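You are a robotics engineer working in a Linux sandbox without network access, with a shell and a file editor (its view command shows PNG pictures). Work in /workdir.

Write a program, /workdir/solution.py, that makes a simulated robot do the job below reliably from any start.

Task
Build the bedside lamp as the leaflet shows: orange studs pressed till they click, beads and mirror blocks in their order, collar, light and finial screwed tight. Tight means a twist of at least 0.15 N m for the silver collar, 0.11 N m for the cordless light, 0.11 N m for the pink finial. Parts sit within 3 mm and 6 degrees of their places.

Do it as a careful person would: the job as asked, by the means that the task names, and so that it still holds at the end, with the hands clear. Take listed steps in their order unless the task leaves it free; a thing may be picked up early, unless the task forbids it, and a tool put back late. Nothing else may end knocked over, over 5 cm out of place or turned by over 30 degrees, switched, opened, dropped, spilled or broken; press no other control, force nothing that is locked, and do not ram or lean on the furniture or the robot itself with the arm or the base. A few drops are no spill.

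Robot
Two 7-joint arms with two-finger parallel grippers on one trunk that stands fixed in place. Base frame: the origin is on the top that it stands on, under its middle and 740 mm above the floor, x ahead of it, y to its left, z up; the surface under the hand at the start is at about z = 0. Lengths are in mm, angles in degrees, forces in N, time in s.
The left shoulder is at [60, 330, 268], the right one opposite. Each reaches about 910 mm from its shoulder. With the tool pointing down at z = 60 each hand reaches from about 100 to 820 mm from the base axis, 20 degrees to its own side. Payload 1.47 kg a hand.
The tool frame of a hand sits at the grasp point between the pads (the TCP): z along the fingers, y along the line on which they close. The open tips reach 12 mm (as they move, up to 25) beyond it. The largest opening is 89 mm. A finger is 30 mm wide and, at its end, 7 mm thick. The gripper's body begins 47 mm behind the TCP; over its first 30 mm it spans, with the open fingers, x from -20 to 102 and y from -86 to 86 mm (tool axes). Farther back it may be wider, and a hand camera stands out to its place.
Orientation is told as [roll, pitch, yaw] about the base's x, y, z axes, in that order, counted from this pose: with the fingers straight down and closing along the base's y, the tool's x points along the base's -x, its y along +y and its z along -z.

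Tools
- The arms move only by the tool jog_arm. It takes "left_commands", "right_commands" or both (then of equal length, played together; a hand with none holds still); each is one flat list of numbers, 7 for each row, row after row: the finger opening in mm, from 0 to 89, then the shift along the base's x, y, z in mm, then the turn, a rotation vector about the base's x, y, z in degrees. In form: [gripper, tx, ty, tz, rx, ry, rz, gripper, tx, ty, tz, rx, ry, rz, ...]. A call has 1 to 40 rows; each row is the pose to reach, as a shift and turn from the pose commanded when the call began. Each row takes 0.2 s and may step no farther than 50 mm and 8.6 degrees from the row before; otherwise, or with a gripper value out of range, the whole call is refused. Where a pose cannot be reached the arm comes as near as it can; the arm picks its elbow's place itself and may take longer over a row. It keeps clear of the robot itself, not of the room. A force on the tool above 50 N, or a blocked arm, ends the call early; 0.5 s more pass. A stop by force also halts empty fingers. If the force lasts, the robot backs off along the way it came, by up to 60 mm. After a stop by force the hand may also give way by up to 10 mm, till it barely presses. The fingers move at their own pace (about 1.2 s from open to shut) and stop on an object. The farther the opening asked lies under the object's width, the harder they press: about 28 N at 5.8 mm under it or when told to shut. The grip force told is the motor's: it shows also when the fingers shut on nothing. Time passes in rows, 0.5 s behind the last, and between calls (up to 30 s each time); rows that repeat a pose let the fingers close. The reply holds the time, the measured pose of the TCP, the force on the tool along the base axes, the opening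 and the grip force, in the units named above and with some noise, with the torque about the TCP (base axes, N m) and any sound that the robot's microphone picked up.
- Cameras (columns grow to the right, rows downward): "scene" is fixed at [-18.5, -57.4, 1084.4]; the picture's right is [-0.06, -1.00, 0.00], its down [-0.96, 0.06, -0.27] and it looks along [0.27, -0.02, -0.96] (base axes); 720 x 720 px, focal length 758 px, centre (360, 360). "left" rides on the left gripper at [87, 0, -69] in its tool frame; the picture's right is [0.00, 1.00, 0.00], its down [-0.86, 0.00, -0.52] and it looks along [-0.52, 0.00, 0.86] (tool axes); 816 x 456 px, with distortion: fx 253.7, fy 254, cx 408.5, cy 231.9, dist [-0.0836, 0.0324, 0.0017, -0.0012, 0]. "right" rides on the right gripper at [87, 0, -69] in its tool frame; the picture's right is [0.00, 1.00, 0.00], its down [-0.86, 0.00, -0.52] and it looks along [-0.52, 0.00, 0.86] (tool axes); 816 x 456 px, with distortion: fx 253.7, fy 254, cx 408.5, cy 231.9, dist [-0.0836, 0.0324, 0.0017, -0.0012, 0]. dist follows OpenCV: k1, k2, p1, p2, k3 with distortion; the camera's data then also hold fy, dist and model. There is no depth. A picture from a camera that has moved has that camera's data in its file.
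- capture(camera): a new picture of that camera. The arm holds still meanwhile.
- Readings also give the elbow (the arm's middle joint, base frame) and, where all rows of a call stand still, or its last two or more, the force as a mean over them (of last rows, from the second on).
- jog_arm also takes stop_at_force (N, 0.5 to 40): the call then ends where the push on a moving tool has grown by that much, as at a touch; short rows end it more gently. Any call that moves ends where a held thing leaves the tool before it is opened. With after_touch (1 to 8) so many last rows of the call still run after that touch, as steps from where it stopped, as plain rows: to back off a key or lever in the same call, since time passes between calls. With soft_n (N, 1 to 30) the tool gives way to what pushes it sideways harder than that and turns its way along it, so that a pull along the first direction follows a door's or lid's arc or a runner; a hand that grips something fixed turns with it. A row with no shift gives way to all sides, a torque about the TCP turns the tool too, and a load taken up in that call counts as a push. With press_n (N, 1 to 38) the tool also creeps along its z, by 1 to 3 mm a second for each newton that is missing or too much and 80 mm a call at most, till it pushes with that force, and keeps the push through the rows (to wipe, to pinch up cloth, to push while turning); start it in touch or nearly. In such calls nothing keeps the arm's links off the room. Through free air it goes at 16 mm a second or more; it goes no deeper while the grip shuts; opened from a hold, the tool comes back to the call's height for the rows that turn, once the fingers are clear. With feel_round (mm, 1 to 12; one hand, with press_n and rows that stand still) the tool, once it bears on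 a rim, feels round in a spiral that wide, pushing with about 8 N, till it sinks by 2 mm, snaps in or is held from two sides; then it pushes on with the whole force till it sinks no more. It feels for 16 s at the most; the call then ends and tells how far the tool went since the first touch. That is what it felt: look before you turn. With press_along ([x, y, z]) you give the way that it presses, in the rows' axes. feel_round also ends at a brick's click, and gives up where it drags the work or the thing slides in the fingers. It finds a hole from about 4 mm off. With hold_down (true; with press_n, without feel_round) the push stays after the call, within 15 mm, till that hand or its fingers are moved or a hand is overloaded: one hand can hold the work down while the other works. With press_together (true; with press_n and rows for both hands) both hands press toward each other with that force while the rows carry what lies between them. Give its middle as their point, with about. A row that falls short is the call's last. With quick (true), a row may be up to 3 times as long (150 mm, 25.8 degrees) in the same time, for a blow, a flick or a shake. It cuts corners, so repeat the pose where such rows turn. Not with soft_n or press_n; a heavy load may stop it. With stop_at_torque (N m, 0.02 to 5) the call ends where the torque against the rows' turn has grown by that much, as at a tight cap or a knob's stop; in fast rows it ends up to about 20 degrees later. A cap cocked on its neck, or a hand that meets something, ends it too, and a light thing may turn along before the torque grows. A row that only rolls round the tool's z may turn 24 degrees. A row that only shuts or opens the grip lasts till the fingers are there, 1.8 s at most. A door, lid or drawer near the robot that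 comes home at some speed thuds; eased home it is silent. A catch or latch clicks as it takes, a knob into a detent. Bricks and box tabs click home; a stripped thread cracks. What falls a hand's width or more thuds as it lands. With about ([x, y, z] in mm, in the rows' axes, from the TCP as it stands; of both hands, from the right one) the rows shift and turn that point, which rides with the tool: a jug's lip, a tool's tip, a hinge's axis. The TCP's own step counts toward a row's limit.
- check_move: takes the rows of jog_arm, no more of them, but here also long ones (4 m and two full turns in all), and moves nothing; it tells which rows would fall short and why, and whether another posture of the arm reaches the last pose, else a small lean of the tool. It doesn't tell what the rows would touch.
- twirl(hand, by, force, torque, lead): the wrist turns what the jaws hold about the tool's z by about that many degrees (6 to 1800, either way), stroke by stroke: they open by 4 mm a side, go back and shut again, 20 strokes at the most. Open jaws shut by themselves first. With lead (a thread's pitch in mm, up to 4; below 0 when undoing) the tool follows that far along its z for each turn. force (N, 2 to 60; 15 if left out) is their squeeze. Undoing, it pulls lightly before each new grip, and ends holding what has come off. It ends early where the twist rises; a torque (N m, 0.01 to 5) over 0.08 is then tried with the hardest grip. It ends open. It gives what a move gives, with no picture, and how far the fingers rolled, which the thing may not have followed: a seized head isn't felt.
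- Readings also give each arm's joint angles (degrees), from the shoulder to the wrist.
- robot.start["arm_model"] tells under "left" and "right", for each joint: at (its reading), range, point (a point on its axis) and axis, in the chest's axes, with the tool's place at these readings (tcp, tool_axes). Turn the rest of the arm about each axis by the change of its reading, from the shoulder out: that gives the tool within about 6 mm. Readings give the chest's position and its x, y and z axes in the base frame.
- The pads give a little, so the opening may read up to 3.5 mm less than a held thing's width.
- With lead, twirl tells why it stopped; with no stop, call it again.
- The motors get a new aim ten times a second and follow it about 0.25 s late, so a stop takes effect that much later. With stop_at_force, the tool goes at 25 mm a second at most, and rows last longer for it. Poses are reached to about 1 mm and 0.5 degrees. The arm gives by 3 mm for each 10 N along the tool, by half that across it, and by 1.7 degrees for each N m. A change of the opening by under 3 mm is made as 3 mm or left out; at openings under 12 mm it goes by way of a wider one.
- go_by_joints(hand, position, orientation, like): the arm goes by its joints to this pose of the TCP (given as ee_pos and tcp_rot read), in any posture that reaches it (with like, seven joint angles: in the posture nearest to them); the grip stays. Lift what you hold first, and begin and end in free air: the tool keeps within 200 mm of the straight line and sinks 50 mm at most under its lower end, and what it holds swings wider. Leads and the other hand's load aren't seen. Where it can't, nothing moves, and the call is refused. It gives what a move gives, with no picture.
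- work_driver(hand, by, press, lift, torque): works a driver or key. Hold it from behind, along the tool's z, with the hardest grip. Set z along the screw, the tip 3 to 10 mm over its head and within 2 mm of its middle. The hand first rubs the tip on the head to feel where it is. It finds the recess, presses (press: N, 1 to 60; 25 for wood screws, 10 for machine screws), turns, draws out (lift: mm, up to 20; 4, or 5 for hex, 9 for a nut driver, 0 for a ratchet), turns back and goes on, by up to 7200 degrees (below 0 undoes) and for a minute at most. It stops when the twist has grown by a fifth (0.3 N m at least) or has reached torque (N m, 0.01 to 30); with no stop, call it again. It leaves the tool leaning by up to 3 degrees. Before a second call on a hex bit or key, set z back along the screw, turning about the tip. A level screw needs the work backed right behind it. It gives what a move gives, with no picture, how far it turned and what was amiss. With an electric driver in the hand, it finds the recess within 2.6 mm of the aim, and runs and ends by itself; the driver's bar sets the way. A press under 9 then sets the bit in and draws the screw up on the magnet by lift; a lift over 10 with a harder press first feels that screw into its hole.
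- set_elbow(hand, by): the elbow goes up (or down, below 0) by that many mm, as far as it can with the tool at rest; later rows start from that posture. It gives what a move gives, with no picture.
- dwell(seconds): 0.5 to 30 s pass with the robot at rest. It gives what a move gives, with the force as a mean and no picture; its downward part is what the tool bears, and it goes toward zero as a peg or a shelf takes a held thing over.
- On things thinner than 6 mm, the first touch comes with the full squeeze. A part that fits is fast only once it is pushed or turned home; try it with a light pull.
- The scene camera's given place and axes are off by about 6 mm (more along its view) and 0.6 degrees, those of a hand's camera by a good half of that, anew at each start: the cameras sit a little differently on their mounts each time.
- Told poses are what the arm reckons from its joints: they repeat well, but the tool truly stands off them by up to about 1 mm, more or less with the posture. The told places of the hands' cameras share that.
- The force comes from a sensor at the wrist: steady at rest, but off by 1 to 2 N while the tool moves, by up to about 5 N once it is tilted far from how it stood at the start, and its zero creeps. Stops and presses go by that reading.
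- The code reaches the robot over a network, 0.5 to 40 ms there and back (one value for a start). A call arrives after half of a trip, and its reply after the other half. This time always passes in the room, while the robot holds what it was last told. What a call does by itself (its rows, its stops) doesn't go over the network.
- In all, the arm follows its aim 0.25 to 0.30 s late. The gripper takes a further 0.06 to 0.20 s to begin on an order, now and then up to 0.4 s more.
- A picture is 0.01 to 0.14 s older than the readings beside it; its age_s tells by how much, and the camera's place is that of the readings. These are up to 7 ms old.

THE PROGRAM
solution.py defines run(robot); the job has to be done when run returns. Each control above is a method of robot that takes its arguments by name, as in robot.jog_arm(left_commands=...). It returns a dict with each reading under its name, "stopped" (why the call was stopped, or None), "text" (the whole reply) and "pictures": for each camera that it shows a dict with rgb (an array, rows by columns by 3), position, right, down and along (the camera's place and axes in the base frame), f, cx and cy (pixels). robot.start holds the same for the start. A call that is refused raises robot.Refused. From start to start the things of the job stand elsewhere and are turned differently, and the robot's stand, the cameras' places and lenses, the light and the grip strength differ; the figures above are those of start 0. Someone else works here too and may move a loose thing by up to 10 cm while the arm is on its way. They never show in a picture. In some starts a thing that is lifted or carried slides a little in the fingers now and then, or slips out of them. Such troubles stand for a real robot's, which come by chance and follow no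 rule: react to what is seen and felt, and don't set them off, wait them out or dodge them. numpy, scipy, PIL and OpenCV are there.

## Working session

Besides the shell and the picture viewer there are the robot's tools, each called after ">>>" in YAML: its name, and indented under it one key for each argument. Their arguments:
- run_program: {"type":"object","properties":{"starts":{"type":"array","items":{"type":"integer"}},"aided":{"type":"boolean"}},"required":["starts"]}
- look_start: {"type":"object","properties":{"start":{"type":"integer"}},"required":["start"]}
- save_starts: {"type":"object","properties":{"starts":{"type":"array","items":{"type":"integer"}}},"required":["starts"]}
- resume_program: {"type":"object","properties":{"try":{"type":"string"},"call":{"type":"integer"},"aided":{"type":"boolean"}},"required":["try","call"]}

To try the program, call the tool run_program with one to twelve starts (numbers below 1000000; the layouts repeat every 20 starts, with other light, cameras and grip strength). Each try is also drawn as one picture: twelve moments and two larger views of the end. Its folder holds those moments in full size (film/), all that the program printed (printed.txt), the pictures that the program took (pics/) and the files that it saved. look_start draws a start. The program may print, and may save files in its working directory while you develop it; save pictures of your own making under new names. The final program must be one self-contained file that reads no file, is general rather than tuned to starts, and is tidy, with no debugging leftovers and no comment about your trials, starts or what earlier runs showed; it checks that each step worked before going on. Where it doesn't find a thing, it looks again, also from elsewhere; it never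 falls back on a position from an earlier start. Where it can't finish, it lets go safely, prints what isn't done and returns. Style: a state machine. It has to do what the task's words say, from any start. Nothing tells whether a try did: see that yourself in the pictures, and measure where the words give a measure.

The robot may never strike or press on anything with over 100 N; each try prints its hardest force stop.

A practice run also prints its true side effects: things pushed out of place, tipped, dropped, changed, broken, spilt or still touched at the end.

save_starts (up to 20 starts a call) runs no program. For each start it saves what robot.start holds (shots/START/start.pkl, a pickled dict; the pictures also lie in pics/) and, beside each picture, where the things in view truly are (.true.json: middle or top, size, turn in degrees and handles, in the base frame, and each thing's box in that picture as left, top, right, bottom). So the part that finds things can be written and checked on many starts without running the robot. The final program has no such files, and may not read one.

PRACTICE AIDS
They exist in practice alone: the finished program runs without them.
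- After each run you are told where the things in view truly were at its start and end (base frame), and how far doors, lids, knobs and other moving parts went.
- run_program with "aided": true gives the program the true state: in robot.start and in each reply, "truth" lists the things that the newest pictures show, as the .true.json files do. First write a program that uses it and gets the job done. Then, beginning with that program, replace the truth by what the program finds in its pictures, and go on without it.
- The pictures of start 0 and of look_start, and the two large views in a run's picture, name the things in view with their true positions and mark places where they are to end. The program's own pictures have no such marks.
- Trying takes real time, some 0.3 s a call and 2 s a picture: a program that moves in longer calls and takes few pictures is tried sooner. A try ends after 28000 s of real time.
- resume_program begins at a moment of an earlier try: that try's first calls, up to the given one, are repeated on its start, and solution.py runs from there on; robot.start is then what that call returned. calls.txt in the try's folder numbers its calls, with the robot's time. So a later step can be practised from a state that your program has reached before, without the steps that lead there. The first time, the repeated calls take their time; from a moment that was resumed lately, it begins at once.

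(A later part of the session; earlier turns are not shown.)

```bash
cd /workdir && ls && wc -l src/*.py
```

```text
__pycache__
build.py
cam.py
crops.py
data.py
dev
hx.py
kin.py
lamp.py
lint.py
mont.py
pics
pr.sh
runs
shots
solution.py
src
src_v2
src_v3
src_v4
src_v5
start0
tr.sh
tt.py
  112 src/a_geometry.py
  136 src/b_robot.py
  214 src/c_kit.py
  249 src/d_vision.py
  228 src/e_room.py
  291 src/f_arm.py
  149 src/g_plans.py
  521 src/h_builder.py
   29 src/z_dev.py
 1929 total
```

```bash
cd /workdir && cat src/a_geometry.py src/b_robot.py src/c_kit.py
```

```text
"""Builds the bedside lamp: studs, beads and mirror blocks, collar, light, shade, finial.

Lengths are in mm, angles in degrees, forces in N. Every place is found anew with the
hand cameras; only the shapes of the robot and of the kit are known beforehand.
"""
from collections import Counter
from contextlib import suppress
from copy import copy
from dataclasses import dataclass, field
from itertools import chain, islice, product

import cv2
import numpy as np
from scipy.spatial.transform import Rotation

UP = np.array([0.0, 0.0, 1.0])
TOOL_DOWN = np.diag([-1.0, 1.0, -1.0])


class Setback(Exception):
    """A step did not go as planned; the state machine looks again and retries."""


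# ----------------------------------------------------------------------------- geometry

def unit(v):
    return v / np.maximum(np.linalg.norm(v, axis=-1, keepdims=True), 1e-9)


def turn(vector):
    """Rotation matrix of a rotation vector."""
    return Rotation.from_rotvec(vector, degrees=True).as_matrix()


def turn_between(start, end):
    """Rotation vector that takes one orientation to another."""
    return Rotation.from_matrix(end @ np.swapaxes(start, -1, -2)).as_rotvec(degrees=True)


def heading(angle):
    return np.array([np.cos(np.radians(angle)), np.sin(np.radians(angle)), 0.0])


def bearing(v):
    return np.degrees(np.arctan2(v[1], v[0]))


def wrap(angle, period=360.0):
    return (angle + period / 2) % period - period / 2


def angle_between(a, b):
    return np.degrees(np.arccos(np.clip(a @ b, -1.0, 1.0)))


def apart(a, b):
    """Distance seen from above."""
    return float(np.hypot(a[0] - b[0], a[1] - b[1]))


def hand_frame(yaw, lean=0.0):
    """Tool axes; a positive lean raises the camera's side of the hand."""
    return turn(UP * yaw) @ turn([0.0, lean, 0.0]) @ TOOL_DOWN


def upright_frame(axis, yaw=0.0):
    """Axes of a thing that was turned by yaw and then tipped so that its z lies along axis."""
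    hinge = np.cross(UP, axis)
    hinge = unit(hinge) if np.linalg.norm(hinge) > 1e-6 else np.array([1.0, 0.0, 0.0])
    return turn(hinge * angle_between(UP, axis)) @ turn(UP * yaw)


@dataclass
class Solid:
    """A box, or with round set a cylinder along its z, that the robot keeps clear of."""
    centre: np.ndarray
    half: np.ndarray
    frame: np.ndarray = field(default_factory=lambda: np.eye(3))
    round: bool = False

    @classmethod
    def box(cls, low, high):
        low, high = np.array(low, float), np.array(high, float)
        return cls((low + high) / 2, (high - low) / 2)

    @classmethod
    def rod(cls, a, b, radius):
        a, b = np.array(a, float), np.array(b, float)
        half = np.array([radius, radius, np.linalg.norm(b - a) / 2])
        return cls((a + b) / 2, half, upright_frame(unit(b - a)), True)

    def distance(self, points):
        local = np.abs((points - self.centre) @ self.frame)
        if self.round:
            local = np.stack([np.hypot(local[..., 0], local[..., 1]), local[..., 2]], -1)
        over = local - (self.half[1:] if self.round else self.half)
        outside = np.maximum(over, 0)
        return np.sqrt((outside * outside).sum(-1)) + np.minimum(over.max(-1), 0)


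def clearance(solids, points, radii=0.0, enough=40.0):
    """Least gap between the solids and each set of points (the last axis but one)."""
    gap = np.full(points.shape[:-2], enough)
    flat = points.reshape(-1, 3)
    low, high = flat.min(0), flat.max(0)
    for solid in solids:
        reach = np.abs(solid.frame) @ solid.half + enough + np.max(radii)
        if np.all(solid.centre + reach > low) and np.all(solid.centre - reach < high):
            gap = np.minimum(gap, (solid.distance(points) - radii).min(-1))
    return gap


# ----------------------------------------------------------------------------- the robot's shape

FULL_OPEN = 89.0
SPREAD = 14.0        # by which the open fingers are wider than a part
POST_IN_HAND = 45.0  # how far a post can reach in behind the TCP
FINGER_HALF_WIDTH = 16.0
LENS = np.array([87.0, 0.0, -69.0])
GIVE = np.array([0.15, 0.15, 0.3])   # mm for each newton along the tool's axes
STAND = [Solid.rod((0, 0, 0), (0, 0, 28), 53), Solid.rod((0, 0, 0), (0, 0, 75), 40),
         Solid.box((-106, -27, 71), (76, 27, 99)), Solid.rod((0, 0, 97), (-170, 0, 750), 22)]


def tip_reach(opening):
    """How far the finger tips stand beyond the TCP; they swing on links 55 mm long."""
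    return np.sqrt(55.0 ** 2 - (opening / 2 - 9.0) ** 2) - 30.0


def lattice(xs, ys, zs):
    return np.stack(np.meshgrid(xs, ys, zs, indexing="ij"), -1).reshape(-1, 3)


def finger_points(opening):
    """Points on both fingers and their links, in the tool frame."""
    tip, inner, knuckle = tip_reach(opening), opening / 2, 62 + max(0, opening - 18) * 0.34
    across = np.linspace(-FINGER_HALF_WIDTH, FINGER_HALF_WIDTH, 5)
    one = np.vstack([lattice(across, [inner, inner + 7], [tip, tip - 6]),
                     lattice(across, [inner, inner + 14], tip - np.array([12, 24, 36, 48])),
                     lattice([-7, 7], [inner + 26], [tip - 46]),
                     lattice([-7, 7], [(inner + 26 + knuckle) / 2], [tip / 2 - 46]),
                     lattice([-7, 7], [knuckle], [-46, -58, -72])])
    return np.vstack([one, one * [1, -1, 1]])


def body_points():
    """Points on the gripper's body, the box on its back and the camera, in the tool frame."""
    around = np.radians(np.arange(0, 360, 18))
    oval = np.sign([np.cos(around), np.sin(around)]) * np.abs([np.cos(around), np.sin(around)]) ** 0.7
    rings = [np.c_[oval[0] * x, oval[1] * y, np.full(len(around), z)] for z, x, y in
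             ((-47, 24, 52), (-72, 28, 53), (-98, 31, 51), (-124, 34, 47), (-150, 37, 41), (-185, 37, 37))]
    camera = lattice([-13, 13], [-13, 0, 13], [-26, -13, 0]) @ turn([0, -31.1, 0]).T + LENS
    bracket = np.vstack([np.linspace([37, y, -120], [78, y, -92], 5) for y in (-7, 7)])
    return np.vstack(rings + [lattice([-12, 0, 12], np.linspace(-40, 40, 7), [-47]), camera, bracket,
                              lattice([-44, -56], [-18, -6, 6, 18], [-80, -100, -121])])


BODY = body_points()


def placed(points, position, frame):
    """Points given in a frame, for one pose or an array of poses."""
    return points @ np.swapaxes(frame, -1, -2) + position[..., None, :]


class Chain:
    """Kinematics of one arm, for many postures at once."""
    LINK_RADII = np.array([72.0, 72, 72, 72, 70, 62, 58, 62, 78, 52, 46])

    def __init__(self, model, origin):
        self.at = np.array(model["at"], float)
        self.low, self.high = np.array(model["range"], float).T
        self.points = np.array(model["point"], float) + origin
        self.axes = unit(np.array(model["axis"], float))
        self.tcp = np.array(model["tcp"], float) + origin
        self.frame = Rotation.from_matrix(np.array(model["tool_axes"], float).T).as_matrix()
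        self.cross = np.array([np.cross(np.eye(3), axis) for axis in self.axes])
        self.shoulder = self.points[0]
        self.foot = foot = self.shoulder * [1, 1, 0]
        self.column = [Solid.rod(foot, foot + UP * 90, 68), Solid.rod(foot, self.shoulder + UP * 45, 58),
                       Solid.box(foot + [-105, -30, 0], foot + [0, 30, 70])]

    def forward(self, q):
        """Tool position, tool axes, joint points and joint axes of postures q."""
        angles = np.radians(q - self.at)[..., None, None]
        frame, shift = np.tile(np.eye(3), (len(q), 1, 1)), np.zeros((len(q), 3))
        points, axes = [], []
        for i, cross in enumerate(self.cross):
            points.append(frame @ self.points[i] + shift)
            axes.append(frame @ self.axes[i])
            frame = frame @ (np.eye(3) + np.sin(angles[:, i]) * cross + (1 - np.cos(angles[:, i])) * (cross @ cross))
            shift = points[i] - frame @ self.points[i]
        return frame @ self.tcp + shift, frame @ self.frame, np.stack(points, 1), np.stack(axes, 1)

    def pose(self, q):
        position, frame, _, _ = self.forward(q[None])
        return position[0], frame[0]

    def follow(self, q, position, frame, steps=4, settle=False):
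        """Least joint motion to a pose, as the robot does it; settle also raises the elbow."""
        q = np.array(q, float)
        for step in range(steps + 1):
            at, axes, points, spins = self.forward(q)
            error = np.c_[(position - at) / 300, np.radians(turn_between(axes, frame))]
            if step == steps:
                return q, np.abs(error).max(1) < 0.004
            jacobian = np.concatenate([np.cross(spins, at[:, None] - points) / 300, spins], 2)
            flipped = np.swapaxes(jacobian, 1, 2)
            inverse = jacobian @ np.linalg.inv(flipped @ jacobian + 1e-4 * np.eye(6))
            move = (inverse @ error[..., None])[..., 0]
            if settle and step < steps - 3:
                wish = np.radians(-q * [0, 0, 0.4, 0, 0.1, 0, 0])[..., None]
                move += (wish - inverse @ (flipped @ wish))[..., 0]
            q += np.degrees(move * np.minimum(1, 0.5 / (np.abs(move).max(1, keepdims=True) + 1e-9)))
            if settle:
                q[:, 6] = wrap(q[:, 6])
                q[:, :6] = np.clip(q[:, :6], self.low[:6], self.high[:6])

    def solve(self, position, frame):
        """Elbow-up postures for an array of poses, and which of them reach their pose."""
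        wrist = position - frame[:, :, 2] * 200 - self.shoulder
        q = np.tile([0.0, -10.0, 0.0, 120.0, 0.0, 60.0, 0.0], (len(position), 1))
        q[:, 0] = np.degrees(np.arctan2(wrist[:, 1], wrist[:, 0])) * self.axes[0, 2]
        _, axes, _, spins = self.forward(q)
        roll = np.einsum("ni,ni->n", np.cross(axes[:, :, 1], frame[:, :, 1]), spins[:, 6])
        q[:, 6] = np.degrees(np.arctan2(roll, np.einsum("ni,ni->n", axes[:, :, 1], frame[:, :, 1])))
        return self.follow(q, position, frame, 22, settle=True)

    def slack(self, q):
        """Degrees left to the nearest joint limit, to a stretched elbow or to a flipped wrist."""
        return np.c_[q - self.low, self.high - q, q[:, 3] - 30, 110 - np.abs(q[:, 4])].min(1)

    def links(self, q):
        """Centres of the balls that wrap the arm's links, from the shoulder to the flange."""
        points = self.forward(q)[2]
        shoulder, elbow, wrist, flange = points[:, 1], points[:, 3], points[:, 5], points[:, 6]
        return np.stack([shoulder + (elbow - shoulder) * s for s in (0.25, 0.5, 0.75, 1)]
                        + [elbow + (wrist - elbow) * s for s in (0.2, 0.4, 0.6, 0.8, 1)]
                        + [wrist + (flange - wrist) * s for s in (0.55, 1)], 1)


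def hand_outlines(opening):
    """The convex pieces of the gripper that show in its camera's picture, in the tool frame."""
    tip, inner = tip_reach(opening), opening / 2
    finger = np.vstack([lattice([-14, 14], [inner, inner + 7], [tip]),
                        lattice([-16, 16], [inner, inner + 14], [tip - 12, tip - 48])])
    link = np.vstack([lattice([-17, 17], [inner, inner + 30], [tip - 44]), lattice([-17, 17], [25, 90], [-60])])
    return [finger, link, finger * [1, -1, 1], link * [1, -1, 1], lattice([-24, 24], [-52, 52], [-47, -80])]


# ----------------------------------------------------------------------------- the kit

PLAIN, BRIGHT, DARK = np.zeros(3), np.array([1.0, 0, 0]), np.array([-1.0, 0, 0])
TINTS = {"orange": [0, 1, 0], "blue": [0, -1, 0], "pink": [0, 0, 1]}


def edge(point, along, one, other, crease=True, weight=1.0, tint=PLAIN):
    """A sample of an edge: its middle, the stretch it stands for and the normals of its two faces.

    An edge that is no crease shows only as part of the outline. The tint tells how the part differs
    there from what lies behind it.
    """
    return np.array([point, along, one, other, [crease, weight, 0], tint], float)


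def turned_edges(profile, sides=36, sharp=50.0, weight=1.0, tint=PLAIN):
    """Edge samples of a turned or square piece, given as (radius, height) from its foot up."""
    profile = np.array(profile, float)
    slopes = unit(np.diff(profile, axis=0))
    outward = np.c_[slopes[:, 1], -slopes[:, 0]]
    half = 180.0 / sides
    corner = 1 / np.cos(np.radians(half)) if sides == 4 else 1.0
    rows = []

    def add(a, b, *looks):
        count = int(np.ceil(np.linalg.norm(b - a) / 4))
        rows.extend(edge(a + (b - a) * (i + 0.5) / count, (b - a) / count, *looks) for i in range(count))

    for angle in np.arange(sides) * 2 * half:
        left, right = ([heading(angle + side) * r * corner + UP * z for r, z in profile] for side in (-half, half))
        faces, following = ([heading(angle + side) * r + UP * z for r, z in outward] for side in (0, 2 * half))
        for i in range(len(profile)):
            below, above = faces[max(i - 1, 0)], faces[min(i, len(faces) - 1)]
            if below is above and abs(below[2]) == 1 and profile[i, 0] < 5:
                add(*(left[i], right[i])[::int(below[2])], below, above, True, 2 * weight, BRIGHT)
            else:
                crease = below is above or angle_between(below, above) > sharp
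                add(left[i], right[i], below, above, crease, weight, tint)
            if i and profile[i, 1] > profile[i - 1, 1]:
                add(right[i - 1], right[i], below, following[i - 1], False, weight, tint)
    return np.array(rows)


def moved_edges(edges, position, frame=np.eye(3)):
    edges = np.concatenate([edges[:, :4] @ frame.T, edges[:, 4:]], 1)
    edges[:, 0] += position
    return edges


def dot_edges(middle, radius, weight):
    """The rim of a small bright face that looks up."""
    stretch = radius * np.pi / 6
    return np.array([edge(middle + heading(angle) * radius, heading(angle - 90) * stretch, UP, UP, True, weight, BRIGHT)
                     for angle in range(0, 360, 30)])


def spoke_edges(inner, outer, height, width):
    return np.array([edge(heading(angle) * r + heading(angle + 90) * side + UP * height, heading(angle) * 4, UP, UP)
                     for angle, r, side in product((0, 120, 240), np.arange(inner, outer, 4), (-width / 2, width / 2))])


def finger_edges():
    """The outline of the fully open fingers as their camera sees it, in the tool frame."""
    x, y, z = np.eye(3)
    lines = (((14, 52.5, -2), (14, 52.5, 9), x, y), ((14, 53.5, -22), (14, 53.5, -10), x, y),
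             ((14, 47.5, 11.35), (14, 51.5, 11.35), x, z), ((-10, 44.4, 10.2), (9, 44.4, 10.2), -y, z),
             ((-14.4, 44.4, -12), (-14.4, 44.4, 6), -y, -x))
    one = np.array([edge(point, np.subtract(b, a) / 4, face, other, tint=DARK)
                    for a, b, face, other in lines for point in np.linspace(a, b, 4)])
    return np.vstack([one, moved_edges(one, 0, np.diag([1, -1, 1]))])


@dataclass(eq=False)
class Kind:
    """Shape and look of a part; heights count from its foot along its axis."""
    name: str
    colour: str
    blocks: tuple            # (radius, from, to) of the solids that wrap it
    edges: np.ndarray
    period: int = 0          # turn about its axis after which it looks the same; 0 if round
    tilts: tuple = ()        # tilts at which it can come to rest, other than upright
    wobble: float = 5.0      # tilt from which it still falls back on its foot
    grip: float = 0.0        # height that goes between the pads
    depth: float = 0.0       # how far the finger tips reach beyond that
    width: float = 0.0       # the opening that it is held with
    twist: float = 0.0       # N m to which it is screwed, somewhat over the least that is asked
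    pitch: float = 1.25      # of its thread
    travel: float = 0.0      # from where the thread catches to the seat

    def __post_init__(self):
        self.radius, self.height = self.blocks[0][0], self.blocks[-1][2]
        self.square, self.large = self.period in (90, 360), self.radius > 30


def bead(colour, look):
    profile = ((4, 0), (12.5, 0), (16.5, 2.5), (16.5, 10.5), (12.5, 13), (4, 13))
    edges = turned_edges(profile, sharp=90, tint=TINTS.get(look, PLAIN))
    return Kind(colour + " bead", look, ((16.5, 0, 13),), edges,
                tilts=(28, 90), wobble=40, grip=6.5, depth=4.5, width=31.5)


FINGERS = Kind("fingers", "black", ((0, 0, 0),), finger_edges())
MAT_TOP = 10.0
PLATE_TOP, POST_TOP, POST_RADIUS = 22.0, 167.0, 4.0
PINS = np.array([[36.0, 36, 0], [-36, 36, 0], [-36, -36, 0], [36, -36, 0]])
STUD = Kind("orange stud", "orange", ((9, 0, 18),),
            turned_edges(((2.7, 0), (8.6, 0), (8.6, 12.8), (3.8, 18), (0, 18)), sharp=80, tint=TINTS["orange"]),
            tilts=(90, 180), wobble=28, grip=8, depth=4.5, width=17.3)
BLACK_BEAD, PINK_BEAD, BLUE_BEAD = bead("black", "dark"), bead("pink", "pink"), bead("blue", "blue")
BLOCK = Kind("mirror block", "pale", ((14, 0, 28),),
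             turned_edges(((4.3, 0.7), (13.8, 0.7), (13.8, 27.3), (4.3, 27.3)), 4),
             period=90, tilts=(25, 90), wobble=25, grip=20, depth=17.5, width=27.9)
COLLAR = Kind("silver collar", "pale", ((14.5, 0, 16), (4, 16, 24)), np.vstack(
    [turned_edges(((4, 0), (14.4, 0), (14.4, 15.5), (0, 15.5))), turned_edges(((3.2, 19), (3.2, 24), (0, 24)), 12)]),
    tilts=(28, 90, 146), wobble=36, grip=8, depth=5, width=27.5, twist=0.21, travel=3.7)
LIGHT = Kind("cordless light", "pale", ((21, 0, 54), (3, 54, 73)), np.vstack(
    [turned_edges(((4, 0), (21, 0), (21, 12))), turned_edges(((21, 12), (21, 53), (0, 53))),
     turned_edges(((2.5, 57), (2.5, 72), (0, 72)), 12)]),
    tilts=(90,), grip=40, depth=10, width=39.5, twist=0.16, travel=3.7)
SHADE = Kind("lamp shade", "white", ((62.5, 0, 74), (12.5, 74, 82)), np.vstack(
    [turned_edges(((62.4, 0), (62.4, 74), (0, 74)), 48), turned_edges(((12.5, 82), (3, 82)), 24),
     spoke_edges(18, 58, 72.3, 3.7)]), period=120, grip=79.5, depth=4.5, width=24.0)
FINIAL = Kind("pink finial", "pink", ((12, 0, 22),),
              turned_edges(((3, 0), (12, 0), (12, 15.5), (4, 22), (0, 22)), sharp=80, tint=TINTS["pink"]),
              tilts=(90, 180), wobble=30, grip=9.5, depth=5, width=23.0, twist=0.16, pitch=1.0, travel=5.9)


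@dataclass(eq=False)
class Part:
    """A part with the place of its foot's middle and its axes."""
    kind: Kind
    foot: np.ndarray
    frame: np.ndarray
    score: float = 0.0
    evidence: float = 0.0

    @property
    def axis(self):
        return self.frame[:, 2]

    @property
    def tilt(self):
        return angle_between(UP, self.axis)

    @property
    def yaw(self):
        return bearing(self.frame[:, 0])

    @property
    def centre(self):
        """Middle of its body."""
        return self.at(self.kind.blocks[0][2] / 2)

    @property
    def bottom(self):
        """Height of its lowest point."""
        return self.points()[:, 2].min() if self.tilt > 1 else self.foot[2]

    def at(self, height):
        return self.foot + self.axis * height

    def is_same(self, other):
        return other is not None and other.kind is self.kind and np.linalg.norm(other.foot - self.foot) < 10

    def moved(self, position, frame):
        """The same part as seen from outside a frame that stands at this pose."""
        return Part(self.kind, frame @ self.foot + position, frame @ self.frame, self.score)

    def seen_from(self, position, frame):
        return self.moved(-position @ frame, frame.T)

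    def points(self):
        return placed(self.kind.edges[::3, 0], self.foot, self.frame)

    def solids(self):
        return [Solid(self.at((low + high) / 2), np.array([r, r, (high - low) / 2]), self.frame, not self.kind.square)
                for r, low, high in self.kind.blocks]


@dataclass(eq=False)
class Step:
    """One step of the leaflet."""
    kind: Kind
    place: np.ndarray        # of the part's foot, in the axes of the lamp's base
    lead_in: float           # how far over that place it meets its pin or post
    lean: float = 0.0        # of the hand, so that the post passes it and no block is spun by a fall

    @property
    def part(self):
        return Part(self.kind, self.place, np.eye(3))


STACK = ((BLACK_BEAD, 22, 0), (BLOCK, 35, 35), (PINK_BEAD, 63, 35), (BLOCK, 76, 35),
         (BLUE_BEAD, 104, 0), (BLOCK, 117, 0), (BLACK_BEAD, 145, 0))
LEAFLET = ([Step(STUD, pin + UP * PLATE_TOP, 8.5) for pin in PINS]
           + [Step(kind, UP * height, POST_TOP - height, lean) for kind, height, lean in STACK]
           + [Step(COLLAR, UP * 158, 9), Step(LIGHT, UP * 174.6, 7.5),
              Step(SHADE, UP * 158.6, 17), Step(FINIAL, UP * 240.6, 7)])


def lamp_shape(steps):
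    """The lamp after so many steps, by the marks that show best: its plate, studs, bare pins and bare post."""
    edges = [turned_edges(((50, 20), (0, 20)), 4, weight=0.6)]
    edges += [moved_edges(STUD.edges, step.place) for step in LEAFLET[:steps] if step.kind is STUD]
    edges += [dot_edges(pin + UP * 30.5, 2.4, 4) for pin in PINS[steps:]]
    if steps < len(PINS) + len(STACK):
        edges.append(turned_edges(((4, 140), (4, 166), (0, 166)), 12, sharp=100))
    return Kind("lamp base", "dark", ((50, 0, PLATE_TOP), (4, PLATE_TOP, POST_TOP)), np.vstack(edges),
                period=360 if 0 < steps < len(PINS) else 90)


LAMPS = [lamp_shape(steps) for steps in range(len(LEAFLET) + 1)]
```

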